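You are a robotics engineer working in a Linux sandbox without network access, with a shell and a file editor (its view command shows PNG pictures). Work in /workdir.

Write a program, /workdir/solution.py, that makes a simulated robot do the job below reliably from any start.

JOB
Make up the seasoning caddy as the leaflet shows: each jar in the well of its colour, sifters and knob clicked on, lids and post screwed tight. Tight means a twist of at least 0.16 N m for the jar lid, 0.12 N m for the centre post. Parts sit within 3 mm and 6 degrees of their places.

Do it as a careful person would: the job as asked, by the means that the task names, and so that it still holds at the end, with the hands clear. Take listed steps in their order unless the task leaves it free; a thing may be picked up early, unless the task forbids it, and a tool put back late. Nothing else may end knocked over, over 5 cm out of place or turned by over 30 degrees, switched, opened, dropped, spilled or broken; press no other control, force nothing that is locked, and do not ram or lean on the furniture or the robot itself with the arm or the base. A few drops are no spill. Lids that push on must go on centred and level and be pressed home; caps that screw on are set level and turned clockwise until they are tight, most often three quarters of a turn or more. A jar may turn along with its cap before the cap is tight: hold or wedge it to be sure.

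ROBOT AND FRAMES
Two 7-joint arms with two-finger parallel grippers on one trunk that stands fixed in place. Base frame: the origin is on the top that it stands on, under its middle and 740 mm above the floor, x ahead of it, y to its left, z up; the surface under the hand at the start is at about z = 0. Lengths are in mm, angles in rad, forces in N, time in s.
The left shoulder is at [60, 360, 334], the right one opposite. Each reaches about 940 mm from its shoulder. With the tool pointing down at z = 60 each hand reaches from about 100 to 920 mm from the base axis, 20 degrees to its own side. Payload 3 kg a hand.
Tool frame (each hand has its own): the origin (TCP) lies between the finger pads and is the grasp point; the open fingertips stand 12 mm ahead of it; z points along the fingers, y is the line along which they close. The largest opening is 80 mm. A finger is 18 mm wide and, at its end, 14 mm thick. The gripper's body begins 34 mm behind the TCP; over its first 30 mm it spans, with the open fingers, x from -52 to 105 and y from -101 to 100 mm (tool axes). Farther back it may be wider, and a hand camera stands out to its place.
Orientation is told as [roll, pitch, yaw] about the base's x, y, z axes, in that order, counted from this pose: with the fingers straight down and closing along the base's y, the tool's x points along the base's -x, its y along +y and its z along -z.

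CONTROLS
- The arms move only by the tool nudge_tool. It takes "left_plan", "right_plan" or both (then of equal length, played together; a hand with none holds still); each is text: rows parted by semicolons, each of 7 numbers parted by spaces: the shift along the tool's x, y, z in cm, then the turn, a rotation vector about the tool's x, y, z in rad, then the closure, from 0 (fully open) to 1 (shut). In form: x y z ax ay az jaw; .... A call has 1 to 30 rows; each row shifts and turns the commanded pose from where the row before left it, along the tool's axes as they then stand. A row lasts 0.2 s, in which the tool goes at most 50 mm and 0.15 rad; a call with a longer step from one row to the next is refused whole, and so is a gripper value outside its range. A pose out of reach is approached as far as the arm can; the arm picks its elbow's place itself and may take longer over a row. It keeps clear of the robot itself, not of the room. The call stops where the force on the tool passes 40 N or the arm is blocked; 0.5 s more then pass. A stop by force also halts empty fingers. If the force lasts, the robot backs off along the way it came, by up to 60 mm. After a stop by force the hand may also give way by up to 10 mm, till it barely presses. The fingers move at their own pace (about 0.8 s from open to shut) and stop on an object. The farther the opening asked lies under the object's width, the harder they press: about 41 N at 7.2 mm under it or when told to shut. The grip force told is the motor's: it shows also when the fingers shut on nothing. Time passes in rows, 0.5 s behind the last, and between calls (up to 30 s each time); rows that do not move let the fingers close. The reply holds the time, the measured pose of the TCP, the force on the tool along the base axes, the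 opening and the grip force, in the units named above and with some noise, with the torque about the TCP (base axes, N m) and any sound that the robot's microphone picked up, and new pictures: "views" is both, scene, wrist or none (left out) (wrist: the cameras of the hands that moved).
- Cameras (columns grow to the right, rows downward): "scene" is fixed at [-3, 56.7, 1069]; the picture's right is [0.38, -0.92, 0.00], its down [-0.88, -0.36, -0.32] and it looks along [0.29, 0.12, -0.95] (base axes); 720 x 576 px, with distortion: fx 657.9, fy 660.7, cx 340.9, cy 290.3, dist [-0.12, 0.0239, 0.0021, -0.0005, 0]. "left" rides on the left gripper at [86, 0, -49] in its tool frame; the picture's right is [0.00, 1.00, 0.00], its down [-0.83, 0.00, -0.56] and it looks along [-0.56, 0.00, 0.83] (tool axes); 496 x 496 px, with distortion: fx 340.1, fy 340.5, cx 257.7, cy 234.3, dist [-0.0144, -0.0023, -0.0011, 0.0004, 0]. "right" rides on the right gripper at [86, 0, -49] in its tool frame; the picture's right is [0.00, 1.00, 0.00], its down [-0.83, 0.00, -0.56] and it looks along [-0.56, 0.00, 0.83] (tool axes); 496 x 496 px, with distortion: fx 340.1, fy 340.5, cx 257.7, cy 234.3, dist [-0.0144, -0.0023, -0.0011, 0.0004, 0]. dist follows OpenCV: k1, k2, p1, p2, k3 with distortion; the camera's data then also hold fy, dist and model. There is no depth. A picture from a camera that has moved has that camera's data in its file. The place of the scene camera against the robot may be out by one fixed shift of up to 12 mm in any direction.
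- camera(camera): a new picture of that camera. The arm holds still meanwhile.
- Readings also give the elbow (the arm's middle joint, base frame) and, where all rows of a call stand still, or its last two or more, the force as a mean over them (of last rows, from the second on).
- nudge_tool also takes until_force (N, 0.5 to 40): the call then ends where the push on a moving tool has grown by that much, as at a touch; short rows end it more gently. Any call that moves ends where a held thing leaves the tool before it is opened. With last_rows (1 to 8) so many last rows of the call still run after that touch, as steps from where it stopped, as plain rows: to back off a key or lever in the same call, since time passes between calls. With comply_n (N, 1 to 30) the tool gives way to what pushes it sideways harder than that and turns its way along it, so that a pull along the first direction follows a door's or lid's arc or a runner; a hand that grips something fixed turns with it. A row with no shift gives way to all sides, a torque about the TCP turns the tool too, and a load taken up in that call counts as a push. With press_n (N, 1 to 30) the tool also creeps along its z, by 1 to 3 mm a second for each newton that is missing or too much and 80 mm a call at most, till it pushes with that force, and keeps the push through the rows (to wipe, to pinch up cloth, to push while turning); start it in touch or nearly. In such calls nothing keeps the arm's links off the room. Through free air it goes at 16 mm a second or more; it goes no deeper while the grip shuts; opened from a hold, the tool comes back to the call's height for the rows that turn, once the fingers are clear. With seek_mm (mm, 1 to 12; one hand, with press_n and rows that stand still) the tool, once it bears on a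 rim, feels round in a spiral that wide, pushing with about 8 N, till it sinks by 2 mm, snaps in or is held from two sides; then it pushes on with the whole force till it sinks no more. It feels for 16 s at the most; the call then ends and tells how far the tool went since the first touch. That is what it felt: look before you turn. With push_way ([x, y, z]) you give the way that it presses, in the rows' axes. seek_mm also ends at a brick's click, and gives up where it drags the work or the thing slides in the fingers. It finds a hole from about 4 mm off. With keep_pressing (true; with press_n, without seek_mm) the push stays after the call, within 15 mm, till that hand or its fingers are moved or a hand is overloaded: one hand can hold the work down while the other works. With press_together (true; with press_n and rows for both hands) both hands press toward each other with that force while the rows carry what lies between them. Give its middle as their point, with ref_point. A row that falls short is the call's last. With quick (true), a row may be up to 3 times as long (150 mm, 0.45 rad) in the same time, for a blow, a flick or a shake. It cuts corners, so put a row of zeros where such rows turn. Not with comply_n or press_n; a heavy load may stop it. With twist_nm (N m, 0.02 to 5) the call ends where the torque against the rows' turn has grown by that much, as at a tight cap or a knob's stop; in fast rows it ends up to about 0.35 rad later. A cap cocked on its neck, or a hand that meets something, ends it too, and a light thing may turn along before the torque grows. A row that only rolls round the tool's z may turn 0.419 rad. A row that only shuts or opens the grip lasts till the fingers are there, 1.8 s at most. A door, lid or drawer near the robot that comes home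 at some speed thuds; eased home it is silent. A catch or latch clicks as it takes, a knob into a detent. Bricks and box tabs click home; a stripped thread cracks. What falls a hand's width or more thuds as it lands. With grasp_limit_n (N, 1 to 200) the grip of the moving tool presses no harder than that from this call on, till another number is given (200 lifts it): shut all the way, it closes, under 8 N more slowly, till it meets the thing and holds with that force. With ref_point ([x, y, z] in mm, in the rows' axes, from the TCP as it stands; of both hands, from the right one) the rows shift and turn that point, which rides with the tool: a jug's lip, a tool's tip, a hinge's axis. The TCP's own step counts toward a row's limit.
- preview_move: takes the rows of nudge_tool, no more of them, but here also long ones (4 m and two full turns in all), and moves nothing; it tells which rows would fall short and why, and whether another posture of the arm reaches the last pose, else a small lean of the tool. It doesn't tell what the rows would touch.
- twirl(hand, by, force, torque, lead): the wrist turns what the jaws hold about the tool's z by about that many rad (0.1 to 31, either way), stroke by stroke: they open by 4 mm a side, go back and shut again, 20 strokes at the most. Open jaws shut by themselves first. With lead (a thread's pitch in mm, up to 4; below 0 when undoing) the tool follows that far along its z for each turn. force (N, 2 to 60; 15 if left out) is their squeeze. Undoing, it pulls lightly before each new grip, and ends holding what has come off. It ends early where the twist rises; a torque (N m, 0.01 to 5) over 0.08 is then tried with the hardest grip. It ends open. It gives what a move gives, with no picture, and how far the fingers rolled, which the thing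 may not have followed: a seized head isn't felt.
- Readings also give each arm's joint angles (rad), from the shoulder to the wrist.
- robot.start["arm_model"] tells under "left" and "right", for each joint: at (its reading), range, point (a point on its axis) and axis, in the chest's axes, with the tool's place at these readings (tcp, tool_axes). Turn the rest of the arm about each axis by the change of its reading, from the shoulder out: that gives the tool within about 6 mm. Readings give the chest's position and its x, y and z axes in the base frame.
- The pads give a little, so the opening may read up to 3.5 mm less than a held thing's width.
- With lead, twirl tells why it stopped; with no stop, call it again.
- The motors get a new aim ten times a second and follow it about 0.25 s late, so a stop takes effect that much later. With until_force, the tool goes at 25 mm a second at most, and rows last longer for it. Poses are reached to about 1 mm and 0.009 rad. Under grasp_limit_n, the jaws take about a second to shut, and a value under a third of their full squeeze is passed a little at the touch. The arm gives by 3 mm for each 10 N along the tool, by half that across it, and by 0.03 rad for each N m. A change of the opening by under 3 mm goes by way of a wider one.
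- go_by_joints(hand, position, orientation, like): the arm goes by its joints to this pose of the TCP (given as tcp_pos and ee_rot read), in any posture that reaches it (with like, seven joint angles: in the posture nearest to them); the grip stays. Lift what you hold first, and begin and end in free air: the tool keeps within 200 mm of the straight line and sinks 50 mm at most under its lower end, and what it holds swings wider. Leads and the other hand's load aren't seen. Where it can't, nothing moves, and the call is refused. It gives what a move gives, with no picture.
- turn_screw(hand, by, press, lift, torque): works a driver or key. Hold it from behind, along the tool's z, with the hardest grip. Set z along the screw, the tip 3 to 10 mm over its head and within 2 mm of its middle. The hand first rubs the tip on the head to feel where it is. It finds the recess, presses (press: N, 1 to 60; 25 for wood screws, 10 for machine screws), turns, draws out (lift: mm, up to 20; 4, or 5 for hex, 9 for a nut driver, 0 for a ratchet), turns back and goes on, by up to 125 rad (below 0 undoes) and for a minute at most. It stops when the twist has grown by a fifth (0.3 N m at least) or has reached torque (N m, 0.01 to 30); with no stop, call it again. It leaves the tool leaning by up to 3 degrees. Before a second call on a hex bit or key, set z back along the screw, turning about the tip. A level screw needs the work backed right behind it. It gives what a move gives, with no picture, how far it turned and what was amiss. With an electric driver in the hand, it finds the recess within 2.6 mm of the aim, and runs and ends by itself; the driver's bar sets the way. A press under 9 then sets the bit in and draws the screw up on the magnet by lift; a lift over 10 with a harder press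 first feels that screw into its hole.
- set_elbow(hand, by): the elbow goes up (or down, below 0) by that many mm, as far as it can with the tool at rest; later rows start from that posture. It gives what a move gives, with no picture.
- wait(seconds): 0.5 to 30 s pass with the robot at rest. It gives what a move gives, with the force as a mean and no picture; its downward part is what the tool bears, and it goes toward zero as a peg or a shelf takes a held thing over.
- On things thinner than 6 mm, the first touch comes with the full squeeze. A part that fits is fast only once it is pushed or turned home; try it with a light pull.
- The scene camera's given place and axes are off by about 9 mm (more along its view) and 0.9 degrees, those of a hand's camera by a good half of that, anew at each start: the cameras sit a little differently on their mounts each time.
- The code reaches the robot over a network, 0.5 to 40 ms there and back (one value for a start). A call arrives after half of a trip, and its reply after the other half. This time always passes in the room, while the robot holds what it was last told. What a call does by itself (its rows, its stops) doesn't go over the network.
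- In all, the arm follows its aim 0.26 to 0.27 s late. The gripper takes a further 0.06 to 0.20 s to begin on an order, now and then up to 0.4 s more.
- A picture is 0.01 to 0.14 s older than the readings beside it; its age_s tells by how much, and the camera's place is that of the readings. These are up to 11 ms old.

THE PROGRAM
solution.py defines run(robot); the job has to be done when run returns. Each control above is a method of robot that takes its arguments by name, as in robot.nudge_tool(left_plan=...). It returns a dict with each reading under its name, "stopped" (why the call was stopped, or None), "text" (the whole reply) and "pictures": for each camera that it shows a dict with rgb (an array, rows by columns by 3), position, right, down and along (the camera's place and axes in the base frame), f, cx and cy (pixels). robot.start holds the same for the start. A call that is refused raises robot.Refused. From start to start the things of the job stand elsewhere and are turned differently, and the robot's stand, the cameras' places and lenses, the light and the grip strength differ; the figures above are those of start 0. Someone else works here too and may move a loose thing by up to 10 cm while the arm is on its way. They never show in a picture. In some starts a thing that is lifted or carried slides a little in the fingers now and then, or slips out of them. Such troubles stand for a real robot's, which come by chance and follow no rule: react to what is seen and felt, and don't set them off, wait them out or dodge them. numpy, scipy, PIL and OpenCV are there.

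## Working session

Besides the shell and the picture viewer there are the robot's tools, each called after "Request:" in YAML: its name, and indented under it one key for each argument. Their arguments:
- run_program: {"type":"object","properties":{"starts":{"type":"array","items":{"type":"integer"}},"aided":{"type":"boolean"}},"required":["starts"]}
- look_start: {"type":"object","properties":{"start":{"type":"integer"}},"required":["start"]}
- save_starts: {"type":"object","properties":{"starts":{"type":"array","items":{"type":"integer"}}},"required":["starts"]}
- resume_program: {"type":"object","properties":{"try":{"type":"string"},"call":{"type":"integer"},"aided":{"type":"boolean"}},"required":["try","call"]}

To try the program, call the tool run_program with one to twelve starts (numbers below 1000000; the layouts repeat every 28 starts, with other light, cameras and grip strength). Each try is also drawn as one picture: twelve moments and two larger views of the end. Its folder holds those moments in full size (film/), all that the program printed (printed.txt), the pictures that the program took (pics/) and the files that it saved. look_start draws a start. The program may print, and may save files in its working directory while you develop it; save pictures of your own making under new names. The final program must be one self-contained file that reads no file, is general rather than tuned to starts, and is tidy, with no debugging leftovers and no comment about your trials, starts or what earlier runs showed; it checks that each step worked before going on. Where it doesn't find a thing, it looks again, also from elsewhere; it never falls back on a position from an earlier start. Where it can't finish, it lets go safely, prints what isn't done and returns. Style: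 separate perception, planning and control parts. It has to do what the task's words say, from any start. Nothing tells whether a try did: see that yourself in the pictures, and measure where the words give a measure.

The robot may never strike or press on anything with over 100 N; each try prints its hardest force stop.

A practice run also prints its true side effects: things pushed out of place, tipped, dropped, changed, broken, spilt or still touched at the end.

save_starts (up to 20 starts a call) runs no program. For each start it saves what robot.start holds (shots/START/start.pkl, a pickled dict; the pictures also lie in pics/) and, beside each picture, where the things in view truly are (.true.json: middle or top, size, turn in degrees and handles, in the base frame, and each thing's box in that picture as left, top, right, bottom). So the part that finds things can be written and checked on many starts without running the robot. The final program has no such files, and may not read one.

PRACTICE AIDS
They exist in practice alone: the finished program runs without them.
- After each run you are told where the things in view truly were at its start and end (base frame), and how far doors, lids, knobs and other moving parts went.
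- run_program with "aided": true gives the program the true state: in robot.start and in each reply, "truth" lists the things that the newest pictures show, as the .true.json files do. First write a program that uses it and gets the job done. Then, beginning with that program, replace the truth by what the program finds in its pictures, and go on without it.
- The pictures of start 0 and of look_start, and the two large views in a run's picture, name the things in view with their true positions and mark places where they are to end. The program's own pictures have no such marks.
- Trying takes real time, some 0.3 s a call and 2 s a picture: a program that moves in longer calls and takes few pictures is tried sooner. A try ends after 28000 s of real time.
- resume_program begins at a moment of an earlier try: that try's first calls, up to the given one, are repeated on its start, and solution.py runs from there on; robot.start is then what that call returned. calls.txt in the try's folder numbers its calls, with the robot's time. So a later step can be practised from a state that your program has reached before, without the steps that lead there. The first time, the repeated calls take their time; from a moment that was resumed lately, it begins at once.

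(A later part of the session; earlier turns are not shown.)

View /tmp/a.jpg

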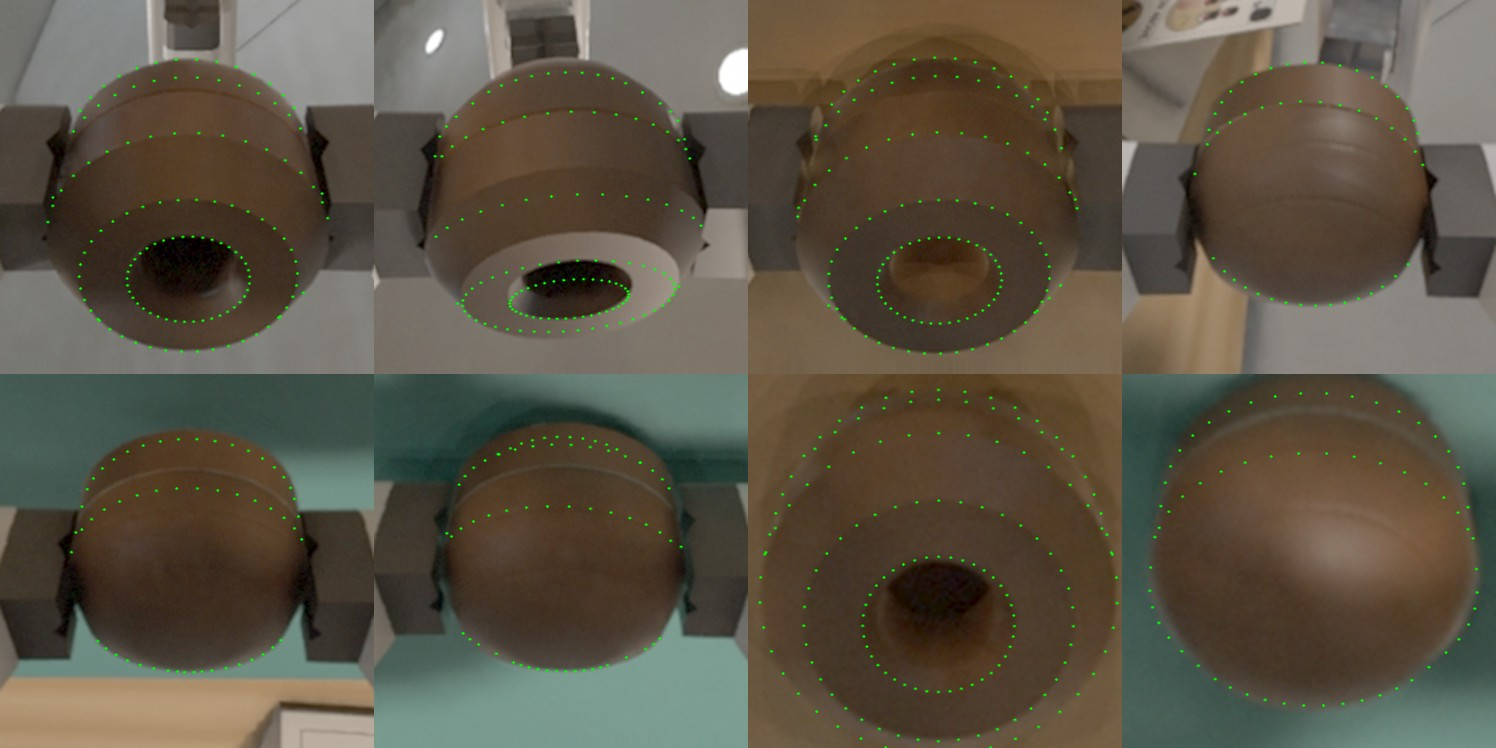

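```bash
cd /workdir; wc -l src/*.py dev/*.py; cat src/s0_head.py src/s1_shapes.py
```

```text
   135 src/s0_head.py
   195 src/s1_shapes.py
   201 src/s2a_view.py
   117 src/s2b_colour.py
   112 src/s2c_table.py
   141 src/s2d_parts.py
   202 src/s2e_scene.py
   325 src/s3_arm.py
    28 src/s4a_look.py
   323 src/s4b_plan.py
   125 src/s5_rig.py
   456 src/s6_skills.py
   111 src/s7_job.py
    47 dev/c1.py
     0 dev/cfg.py
    69 dev/collect.py
    94 dev/ctl0.py
    71 dev/dry.py
     3 dev/ed.py
     9 dev/hooks.py
    23 dev/j1.py
    30 dev/k0.py
    63 dev/kin.py
    13 dev/l0.py
    19 dev/lib.py
    13 dev/m1.py
    14 dev/mont.py
    45 dev/p0.py
    27 dev/p1.py
    54 dev/p2.py
    11 dev/p3.py
    30 dev/p4.py
    37 dev/p5.py
    13 dev/p6.py
    20 dev/p7.py
    22 dev/p8.py
    28 dev/p9.py
    33 dev/pv.py
    11 dev/q1.py
    14 dev/q2.py
    12 dev/q3.py
    12 dev/q4.py
     7 dev/q5.py
    12 dev/q6.py
    12 dev/re.py
    24 dev/rec.py
    19 dev/scenes.py
     9 dev/sheet.py
    16 dev/t1.py
    19 dev/t2.py
    16 dev/t3.py
    15 dev/t4.py
    18 dev/t5.py
   113 dev/tail.py
    13 dev/v0.py
    47 dev/v1.py
    38 dev/why.py
    18 dev/x1.py
    22 dev/x2.py
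    13 dev/x3.py
  3739 total
"""Make up the seasoning caddy: jars into their wells, then sifters, lids, centre post and knob.

Lengths are in mm, angles in rad, forces in N.  A pose is a 4 x 4 matrix in the base frame.  A part's own
frame has its origin in the middle of its foot and z along its axis.
"""
import heapq
from dataclasses import dataclass, field
from functools import lru_cache, partial
from itertools import product
from typing import NamedTuple

import cv2
import numpy as np
from scipy import ndimage
from scipy.optimize import least_squares
from scipy.spatial import cKDTree
from scipy.spatial.transform import Rotation

HANDS = ("left", "right")
UP = np.array([0.0, 0.0, 1.0])
TURN = 2 * np.pi


class Trouble(Exception):
    """A step did not work out; the caller may look again and try another way."""


# ======================================================================================================
# Geometry
# ======================================================================================================

def _spin(angle, i, j):
    angle = np.asarray(angle, float)
    pose = np.zeros(angle.shape + (4, 4)) + np.eye(4)
    pose[..., i, i] = pose[..., j, j] = np.cos(angle)
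    pose[..., j, i] = np.sin(angle)
    pose[..., i, j] = -np.sin(angle)
    return pose


def rot_x(angle):
    return _spin(angle, 1, 2)


def rot_y(angle):
    return _spin(angle, 2, 0)


def rot_z(angle):
    return _spin(angle, 0, 1)


def shift(vector):
    vector = np.asarray(vector, float)
    pose = np.zeros(vector.shape[:-1] + (4, 4)) + np.eye(4)
    pose[..., :3, 3] = vector
    return pose


def twist(vector):
    """The pose of a shift (first three numbers) with a rotation vector (last three)."""
    vector = np.asarray(vector, float)
    pose = shift(vector[..., :3])
    pose[..., :3, :3] = Rotation.from_rotvec(vector[..., 3:]).as_matrix()
    return pose


def untwist(pose):
    return np.concatenate([pose[..., :3, 3], Rotation.from_matrix(pose[..., :3, :3]).as_rotvec()], -1)


def inverse(pose):
    return np.linalg.inv(pose)


def place(pose, points):
    """Points (n, 3) carried by one pose or by a stack of poses."""
    return points @ np.swapaxes(pose[..., :3, :3], -1, -2) + pose[..., None, :3, 3]


def carry_balls(pose, balls):
    """The same for balls, which are rows of x, y, z and radius."""
    centres = place(pose, balls[:, :3])
    return np.concatenate([centres, np.broadcast_to(balls[:, 3:], centres.shape[:-1] + (1,))], -1)


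def balls_at(points, radius):
    return np.c_[points, np.full(len(points), radius)]


def about(point, motion):
    """A motion given in base axes, with its turn made about a point."""
    return shift(point) @ motion @ shift(-np.asarray(point))


def length(vectors):
    return np.linalg.norm(vectors, axis=-1)


def unit(vectors):
    return vectors / np.maximum(length(vectors), 1e-9)[..., None]


def wrap(angle):
    return (angle + np.pi) % TURN - np.pi


def lean(pose):
    """How far a pose's z axis is from pointing up."""
    return np.arccos(np.clip(pose[..., 2, 2], -1, 1))


def angle_between(first, second):
    return length(untwist(inverse(first) @ second)[..., 3:])


def turned_onto(axis, goal):
    """The least turn that brings one direction onto another."""
    normal = np.cross(axis, goal)
    return twist(np.r_[0, 0, 0, unit(normal) * np.arctan2(length(normal), axis @ goal)])


def grid(*axes):
    return np.stack(np.meshgrid(*axes, indexing="ij"), -1).reshape(-1, len(axes)).astype(float)


TOOL_DOWN = np.diag([-1.0, 1.0, -1.0, 1.0])


def pose_from_reading(position, angles):
    return shift(position) @ rot_z(angles[2]) @ rot_y(angles[1]) @ rot_x(angles[0]) @ TOOL_DOWN


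def angles_of(tool):
    return Rotation.from_matrix((tool @ TOOL_DOWN)[:3, :3]).as_euler("xyz")


# ======================================================================================================
# The parts
# ======================================================================================================

COLOURS = ("red", "yellow", "green", "purple", "blue")      # anticlockwise round the caddy
WELL_CIRCLE, WELL_HALF, WELL_FLOOR, CADDY_TOP = 72.0, 22.8, 10.0, 27.9


def rounded_square(points, half, corner):
    """Signed distance of points from a square with rounded corners; a circle if `corner` equals `half`."""
    beyond = abs(points[..., :2]) - np.asarray(half - corner)[..., None]
    return length(np.maximum(beyond, 0)) + np.minimum(beyond.max(-1), 0) - corner


class Shape:
    """A solid of stacked rings, sampled into coloured patches and into edges.

    A ring is (z, half width, corner radius or None if round, sharp, material up to the next ring); they
    run from the middle of the foot outwards, up, and in to the middle of the top.
    """

    SIDES = 40

    def __init__(self, rings):
        sizes, sharp, materials = [], [], []
        for ring, after in zip(rings, rings[1:] + rings[-1:]):
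            first, last = (np.array([z, half, corner or half]) for z, half, corner, *_ in (ring, after))
            steps = int(length((last - first)[:2]) / 7) + 1
            sizes += list(np.linspace(first, last, steps + 1)[:-1])
            sharp += [ring[3]] + [False] * (steps - 1)
            materials += [ring[4]] * steps
        z, half, corner = np.array(sizes).T[..., None]
        outer = np.flatnonzero(half > 1e-6)
        self.profile = [values[outer, 0] for values in (z + 1e-4 * np.arange(len(z))[:, None], half, corner)]
        self.height, self.half_width = z.max(), half.max()
        self.square = bool((corner < half).any())
        levels = np.linspace(0, self.height, int(self.height / 8) + 3)[1:-1]
        self.balls = np.c_[levels[:, None] * UP, np.interp(levels, *self.profile[:2]) * (1.2 if self.square else 1.03)]

        angle = np.arange(self.SIDES) * TURN / self.SIDES
        outward, radius = np.c_[np.cos(angle), np.sin(angle)], half + 0 * angle
        for _ in range(8):
            radius = radius - rounded_square(radius[..., None] * outward, half, corner)
        mesh = np.dstack([radius[..., None] * outward, z + 0 * angle])
        beside = np.roll(mesh, -1, 1)
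        faces = np.cross(beside[1:] - mesh[:-1], mesh[1:] - beside[:-1]) / 2
        normals = unit(faces)
        chosen = grid(range(len(faces)), range(self.SIDES)).sum(1) % 3 == 0
        self.points = ((mesh + beside)[:-1] + (mesh + beside)[1:]).reshape(-1, 3)[chosen] / 4
        self.areas = 3 * faces.reshape(-1, 3)[chosen]
        self.materials = np.repeat(materials[:-1], self.SIDES)[chosen]
        self.cloud = mesh[outer].reshape(-1, 3)

        along_rings = [mesh[1:-1], beside[1:-1], normals[:-1], normals[1:]]
        across_rings = [mesh[:-1], mesh[1:], normals, np.roll(normals, 1, 1)]
        self.edges = np.concatenate([np.stack(e, 2).reshape(-1, 4, 3) for e in (along_rings, across_rings)])
        self.sharp = np.r_[np.repeat(sharp[1:-1], self.SIDES), np.zeros(normals[..., 0].size, bool)]

    def mark(self, corners, step=6.0):
        """Adds the outline of something level that is seen from above."""
        for first, second in zip(corners, np.roll(corners, -1, 0)):
            ends = np.linspace(first, second, int(length(second - first) / step) + 2)
            self.edges = np.concatenate([self.edges, [[a, b, UP, UP] for a, b in zip(ends, ends[1:])]])
            self.sharp = np.r_[self.sharp, np.ones(len(ends) - 1, bool)]

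    def keep_edges(self, chosen):
        self.edges, self.sharp = self.edges[chosen], self.sharp[chosen]

    def paint(self, points, area, material):
        """Adds level patches of another material."""
        self.points = np.concatenate([self.points, points])
        self.areas = np.concatenate([self.areas, np.tile(UP * area / len(points), (len(points), 1))])
        self.materials = np.r_[self.materials, [material] * len(points)]

    def contains(self, points, skin):
        """Whether points lie deeper than `skin` inside."""
        z = points[..., 2]
        half, corner = (np.interp(z + skin, self.profile[0], sizes) for sizes in self.profile[1:])
        return (rounded_square(points, half, corner) < -skin) & (z > skin) & (z < self.height - skin)


def jar_shape(colour):
    spice = colour + " spice"
    return Shape([(0, 0, None, False, spice), (0, 20, 4, False, spice), (1.5, 21.6, 5, False, spice),
                  (33, 21.9, 5, True, colour), (66.3, 21.9, 5, True, spice), (74, 21.3, 5, False, spice),
                  (81, 18.2, None, False, "glass"), (82.3, 19.5, None, False, "glass"),
                  (87.6, 19.1, None, False, "glass"), (90.3, 17.2, None, False, "glass"),
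                  (95.4, 17.1, None, True, "glass"), (95.4, 15, None, False, spice), (95.4, 0, None, False, spice)])


def turned_shape(*bands, sharp=()):
    """A round solid from bands of a material and its pairs of height and radius; `sharp` pairs are creases."""
    return Shape([(*pair, None, pair in sharp, material) for material, *pairs in bands for pair in pairs])


def well_pose(colour):
    """Where a jar stands in the caddy's frame."""
    return rot_z(COLOURS.index(colour) * TURN / 5) @ shift([WELL_CIRCLE, 0, WELL_FLOOR])


def caddy_shape():
    shape = turned_shape(("wood", (0, 0), (0, 112.7), (CADDY_TOP, 112.7), (CADDY_TOP, 3), (40, 3), (40, 0)))
    shape.points, shape.areas, shape.materials = shape.points[:0], shape.areas[:0], shape.materials[:0]
    shape.keep_edges(length(shape.edges[:, 0, :2]) < 4)
    balls = grid(np.arange(-108, 109, 9), np.arange(-108, 109, 9), [CADDY_TOP - 5], [6.5])
    shape.balls = balls[length(balls[:, :2]) < 108]
    square, top = np.array([[1, 1, 0], [-1, 1, 0], [-1, -1, 0], [1, -1, 0]]), CADDY_TOP - WELL_FLOOR
    for colour in COLOURS:
        well = well_pose(colour)
        shape.mark(place(well, square * WELL_HALF + [0, 0, top]))
        shape.mark(place(well, square * [5, 17, 0] + [31, 0, top]))
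        shape.paint(place(well, grid([-14, -5, 5, 14], [-14, -5, 5, 14], [3])), 1400, colour)
        shape.paint(place(well, grid([29, 33], [-12, 0, 12], [top])), 340, colour)
    return shape


def sifter_shape():
    """Its side lies in shade, so only the rim and the middle hole count as edges."""
    shape = turned_shape(("shade", (0, 0), (0, 19.2)), ("white", (7.3, 19.4), (8.6, 18.6), (8.6, 0)),
                         sharp=[(7.3, 19.4)])
    shape.keep_edges(shape.edges[:, 0, 2] > 6)
    shape.mark(place(rot_z(np.arange(8) * TURN / 8), np.array([[2.0, 0, 8.6]]))[:, 0])
    return shape


SHAPES = {
    "caddy": caddy_shape(),
    "sifter": sifter_shape(),
    "lid": turned_shape(("black", (0, 0), (0, 23.5), (20.6, 22.3), (20.6, 0)), sharp=[(20.6, 22.3)]),
    "post": turned_shape(("brown", (0, 0), (0, 17), (6, 17), (8.2, 11), (125.3, 10.9)),
                         ("steel", (125.3, 6), (135.5, 5.9), (136.5, 4.5), (136.5, 0)), sharp=[(125.3, 10.9)]),
    "knob": turned_shape(("hole", (0, 0)), ("brown", (0, 6.3), (0, 16), (12, 19), (16, 19), (20, 18.2), (24, 15.5),
                                            (27, 9.5), (29, 0)), sharp=[(0, 6.3)]),
    **{colour + " jar": jar_shape(colour) for colour in COLOURS}}
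NEEDED = {**{name: 1 for name in SHAPES}, "sifter": 5, "lid": 5}


@dataclass(eq=False)
class Part:
    name: str
    pose: np.ndarray
    sights: list = field(default_factory=list)      # views, with depth pictures, of it where it is now
    base: "Part" = None                             # what it is mounted on
    turned: float = 0.0                             # how far it has been screwed on
    slack: bool = False                             # on its thread, but not tight yet

    @property
    def shape(self):
        return SHAPES[self.name]

    @property
    def kind(self):
        return self.name.split()[-1]

    @property
    def middle(self):
        return place(self.pose, UP[None] * self.shape.height / 2)[0]

    @property
    def stands(self):
        return lean(self.pose) < 1e-3

    def cloud(self):
        return place(self.pose, self.shape.cloud)

    def balls(self):
        return carry_balls(self.pose, self.shape.balls)

    def stack(self):
        """This part and all that it is mounted on, from the top down."""
        return [self] + (self.base.stack() if self.base else [])


@dataclass(eq=False)
class Seat:
    """Where a part of some name belongs."""
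    name: str
    base: Part
    offset: np.ndarray

    @property
    def pose(self):
        return self.base.pose @ self.offset


def seats_for(kind, parts):
    """The seats for one kind of part on what is mounted so far."""
    base_kind, height = {"jar": ("caddy", 0), "sifter": ("jar", 89.0), "lid": ("sifter", -10.0),
                         "post": ("caddy", CADDY_TOP), "knob": ("post", 125.4)}[kind]
    bases = [part for part in parts if part.kind == base_kind and part.stack()[-1].kind == "caddy"]
    if kind == "jar":
        return [Seat(colour + " jar", base, well_pose(colour)) for base in bases for colour in COLOURS]
    return [Seat(kind, base, shift(UP * height)) for base in bases]
```

```bash
cd /workdir; cat src/s2a_view.py src/s2b_colour.py src/s2c_table.py
```

```text
# ======================================================================================================
# Perception: pictures
# ======================================================================================================

def given_pose(picture):
    pose = shift(picture["position"])
    axes = np.stack([picture[axis] for axis in ("right", "down", "along")], 1)
    pose[:3, :3] = Rotation.from_matrix(axes).as_matrix()
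    return pose


@dataclass(eq=False)
class Camera:
    """What is learnt about one hand's camera."""
    mount: np.ndarray                                               # its given pose in the tool frame
    error: np.ndarray = field(default_factory=lambda: np.zeros(6))  # how it really sits, as a twist
    cast: np.ndarray = None                                         # the table's hue as it shows it


class View:
    """One picture of a hand's camera, freed of distortion."""

    def __init__(self, picture, camera):
        self.camera, self.given = camera, given_pose(picture)
        self.focal = np.array([picture["f"], picture.get("fy", picture["f"])])
        self.centre = np.array([picture["cx"], picture["cy"]])
        matrix = np.diag([*self.focal, 1])
        matrix[:2, 2] = self.centre
        self.size = np.array(picture["rgb"].shape[1::-1])
        maps = cv2.initUndistortRectifyMap(matrix, np.array(picture.get("dist", np.zeros(5)), float), None, matrix,
                                           self.size.tolist(), cv2.CV_32FC1)
        self.rgb = cv2.remap(np.ascontiguousarray(picture["rgb"], np.uint8), *maps, cv2.INTER_CUBIC,
                             borderMode=cv2.BORDER_REPLICATE)
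        self.fixed_depth = np.full(self.size[::-1] // 2 + 1, np.inf, np.float32)

    @property
    def pose(self):
        return self.given @ twist(self.camera.error)

    def pixels(self, seen):
        """Pixels of points in the camera's frame, and whether they are in the picture."""
        pixels = seen[..., :2] / np.maximum(seen[..., 2:], 1) * self.focal + self.centre
        inside = ((pixels > 3) & (pixels < self.size - 4)).all(-1) & (seen[..., 2] > 20)
        return np.where(inside[..., None], pixels, 0), inside

    def depth_with(self, balls):
        """A half-size picture of how far off the robot and these balls are."""
        centres = place(inverse(self.pose), balls[:, :3])
        depth = np.full_like(self.fixed_depth, np.inf)
        for index in np.argsort(-centres[:, 2]):
            (x, y, z), radius = centres[index], balls[index, 3]
            if z > radius + 5 and max(abs(x), abs(y)) < z + 2 * radius:
                centre = (np.array([x, y]) / z * self.focal + self.centre) / 2
                size = self.focal[0] / 2 * radius / np.sqrt(z * z - radius * radius)
                stretch = length(centres[index]) / np.sqrt(z * z - radius * radius)
                cv2.ellipse(depth, (centre, (2 * size * stretch, 2 * size), np.degrees(np.arctan2(y, x))), z, -1)
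        return np.minimum(depth, self.fixed_depth)

    def shows(self, seen, depth):
        """Pixels of points in the camera's frame, and whether nothing in the depth picture hides them."""
        pixels, inside = self.pixels(seen)
        column, row = np.moveaxis((pixels / 2 + 0.5).astype(int), -1, 0)
        return pixels, inside & (seen[..., 2] < depth[row, column])

    def rays(self, pixels):
        return unit(np.c_[(pixels - self.centre) / self.focal, np.ones(len(pixels))])


# ======================================================================================================
# Perception: exact poses from edges, and how the cameras sit
# ======================================================================================================

CAMERA_SPREAD = np.array([5, 5, 5, 0.008, 0.008, 0.008])


def visible_edges(shape, pose, view, depth):
    """The outline and the creases of a shape as a view shows them: ends in the camera's frame."""
    to_camera = inverse(view.pose) @ pose
    eye = inverse(to_camera)[:3, 3]
    middles = shape.edges[:, :2].mean(1)
    rays = unit(eye - middles)
    facing = np.einsum("nki,ni->nk", shape.edges[:, 2:], rays)
    index = np.flatnonzero((facing.prod(1) < 0) | shape.sharp & (facing.max(1) > 0.15))
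    towards_eye = middles[index, None] + rays[index, None] * np.geomspace(2, 140, 16)[:, None]
    index = index[~shape.contains(towards_eye, 0.3).any(1)]
    index = index[view.shows(place(to_camera, middles[index]), depth)[1]]
    return place(to_camera, shape.edges[index, 0]), place(to_camera, shape.edges[index, 1])


def edge_misses(view, first, second, reach):
    """Looks across each edge for the nearest clear step in colour.

    Returns the edges' middles, how each one's pixel offset grows with a shift of it, the offsets, weights.
    """
    middles = (first + second) / 2
    pixels = view.pixels(middles)[0]
    along = (second[:, :2] / second[:, 2:] - first[:, :2] / first[:, 2:]) * view.focal
    weights = np.minimum(length(along) / 5, 1)
    along = unit(along)
    across = along[:, ::-1] * [1, -1]
    offsets = np.arange(-reach - 1.5, reach + 1.6, 0.5)
    spots = pixels[:, None] + offsets[:, None] * across[:, None]
    profile = sum(cv2.remap(view.rgb, (spots + side * along[:, None]).astype(np.float32), None, cv2.INTER_LINEAR,
                            borderMode=cv2.BORDER_REPLICATE).astype(np.float32) for side in (-1.2, 0, 1.2)) / 3
    profile = ndimage.gaussian_filter1d(profile, 1.0, axis=1)
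    steps = (profile[:, 2:] - profile[:, :-2]) / (profile.mean((1, 2), keepdims=True) + 12)
    strength = length(steps) + 1.5 * length(steps - steps.mean(2, keepdims=True))
    before, here, after = strength[:, :-2], strength[:, 1:-1], strength[:, 2:]
    offsets = offsets[2:-2]
    merit = np.sqrt(here) * ((here >= before) & (here >= after)) * np.exp(-(offsets / (reach + 0.5)) ** 2)
    best = np.arange(len(merit)), merit.argmax(1)
    before, here, after = before[best], here[best], after[best]
    misses = offsets[best[1]] + 0.25 * (after - before) / np.maximum(2 * here - before - after, 1e-6)
    clarity = np.clip((here - 0.03) / 0.12, 0, 1) * (merit[best] > 0)
    slope = across * view.focal / middles[:, 2:]
    slope = np.c_[slope, -(slope * middles[:, :2]).sum(1) / middles[:, 2]]
    return middles, slope, np.where(clarity > 0, misses, reach), weights, clarity


def fit_edges(sightings, spreads, cameras=(), reaches=(5, 4, 3, 2, 2)):
    """Moves parts, and the given cameras on their mounts, until the parts' edges lie on those in the pictures.

    `sightings` maps each part to pairs of a view and its depth picture.  `spreads` maps each part to a
    6 x 6 matrix whose columns are the shifts and turns (base axes, about its middle) that it may well make.
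    Returns for each part the share of its edges that was found.
    """
    parts, cameras = list(sightings), list(cameras)
    moved = np.r_[np.zeros(6 * len(parts)), *[camera.error / CAMERA_SPREAD for camera in cameras]]
    for reach in reaches:
        normal, pull, support = np.eye(len(moved)), -moved, {}
        for index, part in enumerate(parts):
            found = total = 1e-6
            for view, depth in sightings[part]:
                first, second = visible_edges(part.shape, part.pose, view, depth)
                if not len(first):
                    continue
                middles, slope, misses, weights, clarity = edge_misses(view, first, second, reach)
                found += weights @ ((abs(misses) < 1.2) & (clarity > 0))
                total += weights.sum()
                pose, rows = view.pose, np.zeros((len(misses), len(moved)))
                outer = slope @ pose[:3, :3].T
                lever = place(pose, middles) - part.middle
                rows[:, 6 * index:6 * index + 6] = np.c_[outer, np.cross(lever, outer)] @ spreads[part]
                if view.camera in cameras:
                    start = 6 * (len(parts) + cameras.index(view.camera))
                    rows[:, start:start + 6] = -np.c_[slope, np.cross(middles, slope)] * CAMERA_SPREAD
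                weights = weights * clarity / (1 + (misses / (0.3 * reach)) ** 2)
                normal += rows.T @ (rows * weights[:, None])
                pull += rows.T @ (weights * misses)
            support[part] = found / total
        step = np.linalg.solve(normal, pull)
        moved += step
        for part, change in zip(parts, step.reshape(-1, 6)):
            part.pose = about(part.middle, twist(spreads[part] @ change)) @ part.pose
        for camera, change in zip(cameras, step.reshape(-1, 6)[len(parts):]):
            camera.error = camera.error + change * CAMERA_SPREAD
    return support


def matched_rays(views):
    """Rows of two views' indices and the rays along which both see the same speck of texture."""
    sift, matcher, features, rows = cv2.SIFT_create(500, contrastThreshold=0.02), cv2.BFMatcher(), [], []
    for view in views:
        grey = cv2.cvtColor(view.rgb, cv2.COLOR_RGB2GRAY)
        clear = cv2.resize(np.uint8(view.fixed_depth > 200), grey.shape[::-1])
        keys, descriptors = sift.detectAndCompute(np.uint8(np.clip(75 * np.log(grey / 8 + 0.75), 0, 255)), clear)
        features.append((view.rays(np.array([key.pt for key in keys]).reshape(-1, 2) - 0.25), descriptors))
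    for i, j in zip(*np.triu_indices(len(views), 1)):
        apart = length(views[i].given[:3, 3] - views[j].given[:3, 3])
        if 30 < apart < 600 and min(len(features[i][0]), len(features[j][0])) > 1:
            for best, second in matcher.knnMatch(features[i][1], features[j][1], k=2):
                if best.distance < 0.75 * second.distance:
                    rows.append([i, j, *features[i][0][best.queryIdx], *features[j][0][best.trainIdx]])
    return np.array(rows).reshape(-1, 8)


def align_cameras(views, cameras):
    """A first measure of how the cameras sit: rays to the same speck must meet."""
    rows = matched_rays(views)
    given = np.array([view.given for view in views])
    owner = [cameras.index(view.camera) for view in views]

    def meet(errors):
        poses = given @ twist(errors.reshape(-1, 6) * CAMERA_SPREAD)[owner]
        first, second = poses[rows[:, 0].astype(int)], poses[rows[:, 1].astype(int)]
        one = np.einsum("nij,nj->ni", first[:, :3, :3], rows[:, 2:5])
        other = np.einsum("nij,nj->ni", second[:, :3, :3], rows[:, 5:])
        base, normal = second[:, :3, 3] - first[:, :3, 3], np.cross(one, other)
        ranges = np.array([(np.cross(base, ray) * normal).sum(1) for ray in (other, one)])
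        ranges /= (normal ** 2).sum(1) + 1e-9
        return views[0].focal[0] * (base * unit(normal)).sum(1) / np.maximum(np.hypot(*ranges), 1), ranges

    errors = np.zeros(6 * len(cameras))
    misses, ranges = meet(errors)
    rows = rows[(abs(misses) < 15) & ((ranges > 80) & (ranges < 900)).all(0)]
    for scale in (4, 1.5, 0.5, 0.3):
        errors = least_squares(lambda x: np.r_[meet(x)[0], 0.3 * x], errors, loss="cauchy", f_scale=scale).x
    for camera, error in zip(cameras, errors.reshape(-1, 6)):
        camera.error = error * CAMERA_SPREAD


# ======================================================================================================
# Perception: colours
# ======================================================================================================

# Hue (degrees) and saturation in the plane of log(R/G), log(B/G); their scatter along and across; the log
# of the brightness against the surroundings, and its scatter.
MATERIALS = {
    "wood": (-57, 0.42, 0.06, 0.018, 0.0, 0.16), "beige": (-62, 0.22, 0.035, 0.014, 0.0, 0.16),
    "teal": (-170, 0.42, 0.05, 0.035, 0.0, 0.16), "paper": (-58, 0.08, 0.045, 0.02, 0.1, 0.35),
    "white": (-61, 0.08, 0.045, 0.03, 0.55, 0.25), "black": (-49, 0.1, 0.09, 0.07, -0.8, 0.4),
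    "brown": (-47, 0.52, 0.11, 0.035, -0.75, 0.32), "glass": (-59, 0.16, 0.07, 0.03, 0.05, 0.4),
    "steel": (-49, 0.14, 0.14, 0.03, -0.3, 0.5), "hole": (-47, 0.45, 0.25, 0.08, -1.5, 0.45),
    "shade": (-61, 0.12, 0.1, 0.08, -0.2, 0.6),
    "red": (-13, 0.95, 0.3, 0.11, -0.4, 0.4), "red spice": (-20, 0.75, 0.3, 0.09, -0.4, 0.4),
    "yellow": (-78, 1.3, 0.45, 0.08, -0.1, 0.3), "yellow spice": (-64, 0.95, 0.35, 0.09, -0.2, 0.3),
    "green": (-124, 0.73, 0.25, 0.14, -0.4, 0.4), "green spice": (-90, 0.45, 0.15, 0.08, -0.4, 0.4),
    "purple": (46, 0.58, 0.22, 0.11, -0.45, 0.35), "purple spice": (-66, 0.34, 0.08, 0.035, -0.05, 0.4),
    "blue": (113, 0.45, 0.19, 0.08, -0.4, 0.35), "blue spice": (-50, 0.18, 0.08, 0.045, -0.7, 0.4),
}
FLOORS = ("wood", "beige", "teal")


def tint(material):
    hue, saturation = MATERIALS[material][:2]
    return saturation * np.array([np.cos(np.radians(hue)), np.sin(np.radians(hue))])


def chroma(rgb):
    logs = np.log(cv2.GaussianBlur(rgb.astype(np.float32), (0, 0), 0.7) + 4)
    return logs[..., ::2] - logs[..., 1:2]


def colour_cast(views):
    """How far a camera's colours are off, going by the table's wood."""
    hues = np.concatenate([chroma(view.rgb)[::6, ::6].reshape(-1, 2) for view in views]) - tint("wood")
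    cast = np.zeros(2)
    for reach in (0.14, 0.1, 0.08, 0.06, 0.06):
        cast = np.r_[hues[length(hues - cast) < reach], [cast]].mean(0)
    return cast


@lru_cache(maxsize=40)
def colour_features(view):
    """Chroma, and brightness against the surroundings, for every second pixel."""
    pose = view.pose
    distance = np.clip(pose[2, 3] / max(-pose[2, 2], 0.3), 160, 600)
    grey = cv2.GaussianBlur(view.rgb, (0, 0), 0.7)[::2, ::2].mean(2)
    around = cv2.medianBlur(np.uint8(grey), 2 * int(28 * view.focal[0] / distance) + 1)
    hues = chroma(view.rgb)[::2, ::2] - view.camera.cast
    return np.dstack([hues, np.log((grey + 4) / (around + 4.0))]).astype(np.float32)


def likelihood(features, material, use_brightness=True):
    _, saturation, along, across, brightness, scatter = MATERIALS[material]
    axis = unit(tint(material)).astype(np.float32)
    squares = ((features[..., :2] @ axis - saturation) / along) ** 2 + (
        features[..., 1::-1] @ (axis * np.float32([1, -1])) / across) ** 2
    if use_brightness:
        squares = squares + ((features[..., 2] - brightness) / scatter) ** 2
    return (1 + squares / 6) ** -4.5 / (16 * along * across * (scatter if use_brightness else 0.4))


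@lru_cache(maxsize=40)
def background(view):
    return sum(likelihood(colour_features(view), floor) for floor in FLOORS) / 3 + 0.05


@lru_cache(maxsize=400)
def evidence(view, material):
    """From -1 to 1: whether each pixel shows this material rather than a floor or anything else."""
    odds = likelihood(colour_features(view), material) / background(view)
    return np.float16(np.clip(np.log(odds + 1e-6) / 2.5, -1, 1))


@lru_cache(maxsize=40)
def floor_shares(view):
    """For each pixel the chance that it shows wood, beige or teal, whatever the shade."""
    chances = np.dstack([likelihood(colour_features(view), name, False) for name in (*FLOORS, "paper")])
    return np.float16(chances[..., :3] / (chances.sum(2, keepdims=True) + 0.3))


def sample(view, depth, seen, image):
    """A half-size image's values at points in the camera's frame, and which of the points are in sight."""
    pixels, shown = view.shows(seen, depth)
    column, row = np.moveaxis((pixels / 2 + 0.5).astype(int), -1, 0)
    return image[row, column], shown


def colour_score(shape, poses, sights):
    """For each pose: the visible area (mm2, over all views) weighed by its evidence, and that area itself."""
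    score, area = np.zeros((2, len(poses)))
    for view, depth in sights:
        to_camera = np.float32(inverse(view.pose) @ poses)
        seen = place(to_camera, np.float32(shape.points))
        facing = -np.einsum("pni,pni->pn", np.float32(shape.areas) @ to_camera[:, :3, :3].swapaxes(1, 2), unit(seen))
        for material in set(shape.materials):
            chosen = shape.materials == material
            values, shown = sample(view, depth, seen[:, chosen], evidence(view, material))
            weights = np.maximum(facing[:, chosen], 0) * shown
            score += (weights * values).sum(1)
            area += weights.sum(1)
    return score, area


def climb(score, poses, spread, rng, settle=None, rounds=6, keep=5, brood=14):
    """The best pose found by varying the best ones again and again; `spread` is in base axes."""
    values = score(poses)
    for scale in 0.65 ** np.arange(rounds):
        best = np.argsort(-values)[:keep]
        parents = np.repeat(poses[best], brood, 0)
        centres = shift(parents[:, :3, 3])
        young = centres @ twist(rng.normal(size=(len(parents), 6)) * spread * scale) @ inverse(centres) @ parents
        young = settle(young) if settle else young
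        poses, values = np.concatenate([poses[best], young]), np.r_[values[best], score(young)]
    return poses[values.argmax()], values.max()


# ======================================================================================================
# Perception: the table, its boards, the walls and the leaflets
# ======================================================================================================

BOARD = 8.0                                 # thickness of the cutting boards
PAGE_HALF, PAGE_SLOPE, STAND_DEPTH = 210.0, np.array([139.0, 0, 264]), 193.0


class TableMap:
    """A plan of the table: which floor each cell has, as far as it has been seen."""

    STEP = 8.0
    XS, YS = np.arange(-140, 1000, STEP), np.arange(-1200, 1300, STEP)

    def __init__(self):
        self.cells = grid(self.XS, self.YS, [BOARD / 2])
        self.sums = np.zeros((len(self.cells), 4))

    def add(self, view, depth):
        shares, shown = sample(view, depth, place(inverse(view.pose), self.cells), floor_shares(view))
        weights = shown * (length(self.cells - view.pose[:3, 3]) < 800)
        self.sums += np.c_[shares, np.ones(len(shares))] * weights[:, None]

    def floors(self):
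        """For each cell the index of its floor, or -1."""
        shares = self.sums[:, :3] / np.maximum(self.sums[:, 3:], 1)
        return np.where(shares.sum(1) > 0.5, shares.argmax(1), -1).reshape(len(self.XS), -1)

    def extent(self):
        """How far the table is known to go: back, left and right."""
        wood = ndimage.binary_opening(self.floors() == 0, np.ones((5, 5))) & (self.XS[:, None] > 100)
        xs, ys = self.XS[wood.sum(1) > 14], self.YS[wood[self.XS < 480].sum(0) > 10]
        return (xs.max(), ys.max(), ys.min()) if len(xs) and len(ys) else (0.0, 0.0, 0.0)

    def heights(self):
        """The floor's height in each cell.  A board is a rectangle, whatever stands on it."""
        back, left, _ = self.extent()
        floors = np.where((self.XS[:, None] < back - 30) & (self.YS < left - 30), self.floors(), -1)
        mask = np.zeros(floors.shape, np.uint8)
        for floor in (1, 2):
            patches, count = ndimage.label(ndimage.binary_opening(floors == floor, np.ones((4, 4))))
            if count:
                largest = patches == 1 + np.bincount(patches.ravel())[1:].argmax()
                corners = cv2.boxPoints(cv2.minAreaRect(np.float32(np.argwhere(largest)[:, ::-1])))
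                cv2.fillConvexPoly(mask, np.round(corners).astype(np.int32), 1)
        return BOARD * mask

    def lookup(self, plan, points):
        index = np.round((points[..., :2] - [self.XS[0], self.YS[0]]) / self.STEP).astype(int)
        return plan[tuple(np.moveaxis(np.clip(index, 0, np.array(plan.shape) - 1), -1, 0))]


def leaflet_points(pose):
    page = grid(np.linspace(0, 1, 28), np.linspace(-PAGE_HALF, PAGE_HALF, 39))
    sides = grid(np.linspace(0, STAND_DEPTH, 17), [-PAGE_HALF, -150, 150, PAGE_HALF], np.arange(0, 265, 12))
    behind = (sides[:, 0] >= sides[:, 2] * PAGE_SLOPE[0] / PAGE_SLOPE[2]) & (
        (abs(sides[:, 1]) < PAGE_HALF) | (sides[:, 2] == 0))
    return place(pose, np.r_[page[:, :1] * PAGE_SLOPE + page[:, 1:] * [0, 1, 0], sides[behind]])


def find_leaflets(views, extent, rng):
    """Poses (middle of the front foot, x pointing back) of the leaflets on their stands."""
    def outline(margin):
        rise, half = np.linspace(0.03, 0.9, 12)[:, None] * PAGE_SLOPE, PAGE_HALF - margin
        foot = grid([margin], np.linspace(-200, 200, 24), [1.9 * max(margin, 0)])
        return np.r_[foot, rise + [0, half, 0], rise - [0, half, 0]]

    def score(poses, margins):
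        total = np.zeros(len(poses))
        for view in views:
            to_camera = np.float32(inverse(view.pose) @ poses)
            bare = 1 - floor_shares(view).sum(2, dtype=np.float32)
            for margin in margins:
                inner, shown = sample(view, view.fixed_depth, place(to_camera, outline(margin)),
                                      evidence(view, "paper") > 0)
                outer, also = sample(view, view.fixed_depth, place(to_camera, outline(-margin)), bare)
                total += ((inner * (1 - outer) - 0.5 * (1 - inner)) * (shown & also)).sum(1) / len(margins)
        return total

    back, left, right = extent
    x, y, yaw = grid(np.arange(340, back - 150, 40), np.arange(right, left - 150, 50), [-0.5, -0.25, 0, 0.25, 0.5]).T
    starts = shift(np.c_[x, y, 0 * x]) @ rot_z(yaw)
    rough, found = score(starts, [30]), []
    for _ in range(3):
        if not len(rough) or rough.max() < -1e5:
            break
        pose, _ = climb(partial(score, margins=[8, 24]), starts[np.argsort(-rough)[:12]], [20, 25, 0, 0, 0, 0.12],
                        rng, rounds=4, brood=10)
        pose, value = climb(partial(score, margins=[3, 6]), pose[None], [6, 8, 0, 0, 0, 0.03], rng, rounds=4, brood=8)
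        rough[abs(starts[:, 1, 3] - pose[1, 3]) < 2 * PAGE_HALF] = -1e6
        if value > 20 and all(abs(pose[1, 3] - other[1, 3]) > 400 for other in found):
            found.append(pose)
    return found


def find_clutter(sights, extent):
    """Points of low things that are no known part: no view shows a floor there, and some show a thing."""
    back, left, right = extent
    points = grid(np.arange(-60, back - 15, 10), np.arange(right + 15, left - 15, 10), np.arange(8, 130, 15))
    free, filled = np.zeros((2, len(points)))
    for view, depth in sights:
        floor = cv2.dilate(floor_shares(view).sum(2, dtype=np.float32), np.ones((2, 2))) > 0.25
        kinds = np.where(np.isfinite(depth[:len(floor), :floor.shape[1]]), 0, np.where(floor, 1, 2))
        kind, shown = sample(view, depth, place(inverse(view.pose), points), kinds)
        free += shown & (kind == 1)
        filled += shown & (kind == 2)
    solid = ((filled >= 2) & (filled > 4 * free)).reshape(len(np.unique(points[:, 0])), -1, 9)
    patches, _ = ndimage.label(solid, np.ones((3, 3, 3)))
    grounded = np.flatnonzero(np.bincount(patches[..., :2].ravel())[1:] >= 5) + 1
    return points[np.isin(patches, grounded).ravel()]
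```

```bash
cd /workdir; cat src/s2d_parts.py
```

```text
# ======================================================================================================
# Perception: finding the parts
# ======================================================================================================

ANY_WAY = np.diag([5, 5, 4, 0.15, 0.15, 0.15])
SLIDING = np.diag([4, 4, 0.1, 0, 0, 0.1])
FROM_AFAR, FROM_CLOSE = (4, 3, 3, 2, 2), (10, 7, 5, 3, 2, 2)     # pixels within which edges are sought


def resting_ways(name):
    """The turns in which a loose part may lie, in groups that look alike."""
    kind = name.split()[-1]
    ways = [rot_z(np.arange(3 if SHAPES[name].square else 1) * np.pi / 6)]
    if kind in ("jar", "post"):
        ways.append(rot_z(np.arange(20) * TURN / 20) @ rot_y(np.pi / 2))
    return ways


def likely_places(name, sights, cells, expected):
    """Where in a plan of cells (rows, columns, xy) the colours of a part show; clear and near places first."""
    material, heights = {"sifter": ("white", [12]), "lid": ("black", [20]), "knob": ("brown", [18]),
                         "post": ("brown", [16, 70]), "caddy": ("purple", [20])}.get(
        name, (name.split()[0], [25, 52]))
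    peaks = []
    for height in heights:
        points = np.dstack([cells, np.full(cells.shape[:2], height)]).reshape(-1, 3)
        total, seen = np.zeros((2, len(points)))
        for view, depth in sights:
            values, shown = sample(view, depth, place(inverse(view.pose), points), evidence(view, material))
            total += (1 + values) * shown
            seen += shown
        plan = ndimage.gaussian_filter((total / (seen + 0.5)).reshape(cells.shape[:2]), 1.0)
        best = (plan == ndimage.maximum_filter(plan, 9)) & (plan > 0.55)
        peaks += zip(plan[best], cells[best])
    places = []
    for _, cell in sorted(peaks, key=lambda peak: length(peak[1] - expected[:2]) / 700 - peak[0]):
        if all(length(cell - other) > 22 for other in places):
            places.append(cell)
    return places


def in_sight(point, sights, most):
    """The nearest of the sights that show a point."""
    seen = [place(inverse(view.pose), point[None]) for view, _ in sights]
    order = sorted(range(len(sights)), key=lambda index: length(seen[index][0]))
    return [sights[i] for i in order if sights[i][0].shows(seen[i] * 0.85, sights[i][1])[1][0]][:most]


def search_pose(name, starts, sights, floors, rng):
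    """The pose of a loose part, near one of the starts, that its colours support best."""
    shape = SHAPES[name]
    centre = shift(UP * shape.height / 2)

    def drop(poses):
        lowest = (poses[:, 2, :3] @ (shape.cloud[::2] - centre[:3, 3]).T).min(1) + poses[:, 2, 3]
        return shift((np.clip(lowest, min(floors), max(floors)) - lowest)[:, None] * UP) @ poses

    def score(poses):
        return colour_score(shape, poses @ inverse(centre), sights)[0]

    rocking = 0.04 if name == "post" else 0.1
    return climb(score, drop(starts @ centre), [5, 5, 4, rocking, rocking, 0.15], rng, drop)[0] @ inverse(centre)


def grade(part, sights, spread, reaches):
    """Fits a part to its edges.  Returns how well edges and colours bear it out: above 0 it is there."""
    support = fit_edges({part: sights}, {part: spread}, reaches=reaches)[part]
    (score,), (area,) = colour_score(part.shape, part.pose[None], sights)
    return support + 0.6 * score / (area + 300) - 0.7


def face_up(part):
    """Of the directions (base axes) in which a part's flat faces look, the one that is nearest to up."""
    axes = part.pose[:3, :3].T if part.shape.square else part.pose[:3, 2:3].T
    return max(np.r_[axes, -axes], key=lambda axis: axis[2])


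def levelled(part, floor, ray):
    """The pose of a part laid flat on a floor; its middle moves along a ray."""
    flat = about(part.middle, turned_onto(face_up(part), UP)) @ part.pose
    return shift(ray * (floor - place(flat, part.shape.cloud)[:, 2].min()) / ray[2]) @ flat


def shows_socket(middle, sights):
    """Whether a dark hole shows in the top of a knob, which then lies on its head."""
    depths = []
    for view, _ in sights[:3]:
        seen = place(inverse(view.pose), middle[None] + UP * SHAPES["knob"].height / 2)
        (pixel,), scale = view.pixels(seen)[0], view.focal[0] / seen[0, 2]
        size = 2 * int(8 * scale) + 1
        patch = np.log(cv2.getRectSubPix(view.rgb, (3 * size, 3 * size), pixel.tolist()).mean(2) + 8)
        patch = ndimage.gaussian_filter(patch, max(0.8 * scale, 0.5))
        inner = slice(5 * size // 4, -(5 * size // 4))
        depths.append(ndimage.black_tophat(patch, size)[inner, inner].max())
    return np.median(depths) > 0.7


def settle(part, floors, reaches):
    """Fits a loose part to its sights, flat on one of the floors unless it clearly leans.  Returns its grade.

    The round knob hardly shows a lean, so at a board's edge it is never taken to be level.
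    """
    free = Part(part.name, part.pose)
    value = grade(free, part.sights, ANY_WAY, reaches)
    if part.kind == "knob" and shows_socket(free.middle, part.sights) != (free.pose[2, 2] < 0):
        free.pose = about(free.middle, rot_x(np.pi)) @ free.pose
        value = grade(free, part.sights, ANY_WAY, reaches)
    slant, fits = np.arccos(min(face_up(free)[2], 1)), []
    must_be_flat = slant < (0.6 if part.kind == "knob" else 0.2) if len(floors) == 1 else slant < 0.07
    if not must_be_flat or part.kind == "knob" and len(floors) > 1:
        fits.append((value - 0.06, free.pose))
    for floor in floors if slant < 0.6 and (part.kind != "knob" or len(floors) == 1) else []:
        level = Part(part.name, levelled(free, floor, free.middle - part.sights[0][0].pose[:3, 3]))
        fits.append((grade(level, part.sights, SLIDING, reaches[-4:]), level.pose))
    value, part.pose = max(fits, key=lambda fit: fit[0])
    return value


def identify(name, spot, sights, floors, rng):
    """The best fit of a loose part of this name near a spot: its grade and the part."""
    sights, fits = in_sight(np.r_[spot, 25], sights, 6), [(-np.inf, None)]
    for turns in resting_ways(name) if sights else []:
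        along = np.arange(-48, 49, 16) if name == "post" and len(turns) > 1 else [0]
        aside = np.arange(-24, 25, 8) if name.endswith("jar") else [-8, 0, 8]
        starts = (turns[:, None] @ shift(grid([0], [0], along) - UP * SHAPES[name].height / 2)).reshape(-1, 4, 4)
        starts = shift(grid(aside, aside, [0]) + [*spot, 0])[:, None] @ starts
        part = Part(name, search_pose(name, starts.reshape(-1, 4, 4), sights, floors, rng), sights)
        near = length(sights[0][0].pose[:3, 3] - part.middle) < 300
        fits.append((settle(part, floors, FROM_CLOSE if near else FROM_AFAR), part))
    return max(fits, key=lambda fit: fit[0])


def search_caddy(starts, members, sights, rng):
    """The caddy's pose that the colours support best; `members` pairs shapes with their poses in its frame."""
    def score(poses):
        return sum(colour_score(shape, poses @ offset, sights)[0] for shape, offset in members)

    rough = np.concatenate([score(chunk) for chunk in np.array_split(starts, len(starts) // 500 + 1)])
    return climb(score, starts[np.argsort(-rough)[:12]], [6, 6, 0, 0, 0, 0.1], rng, rounds=7)[0]
```

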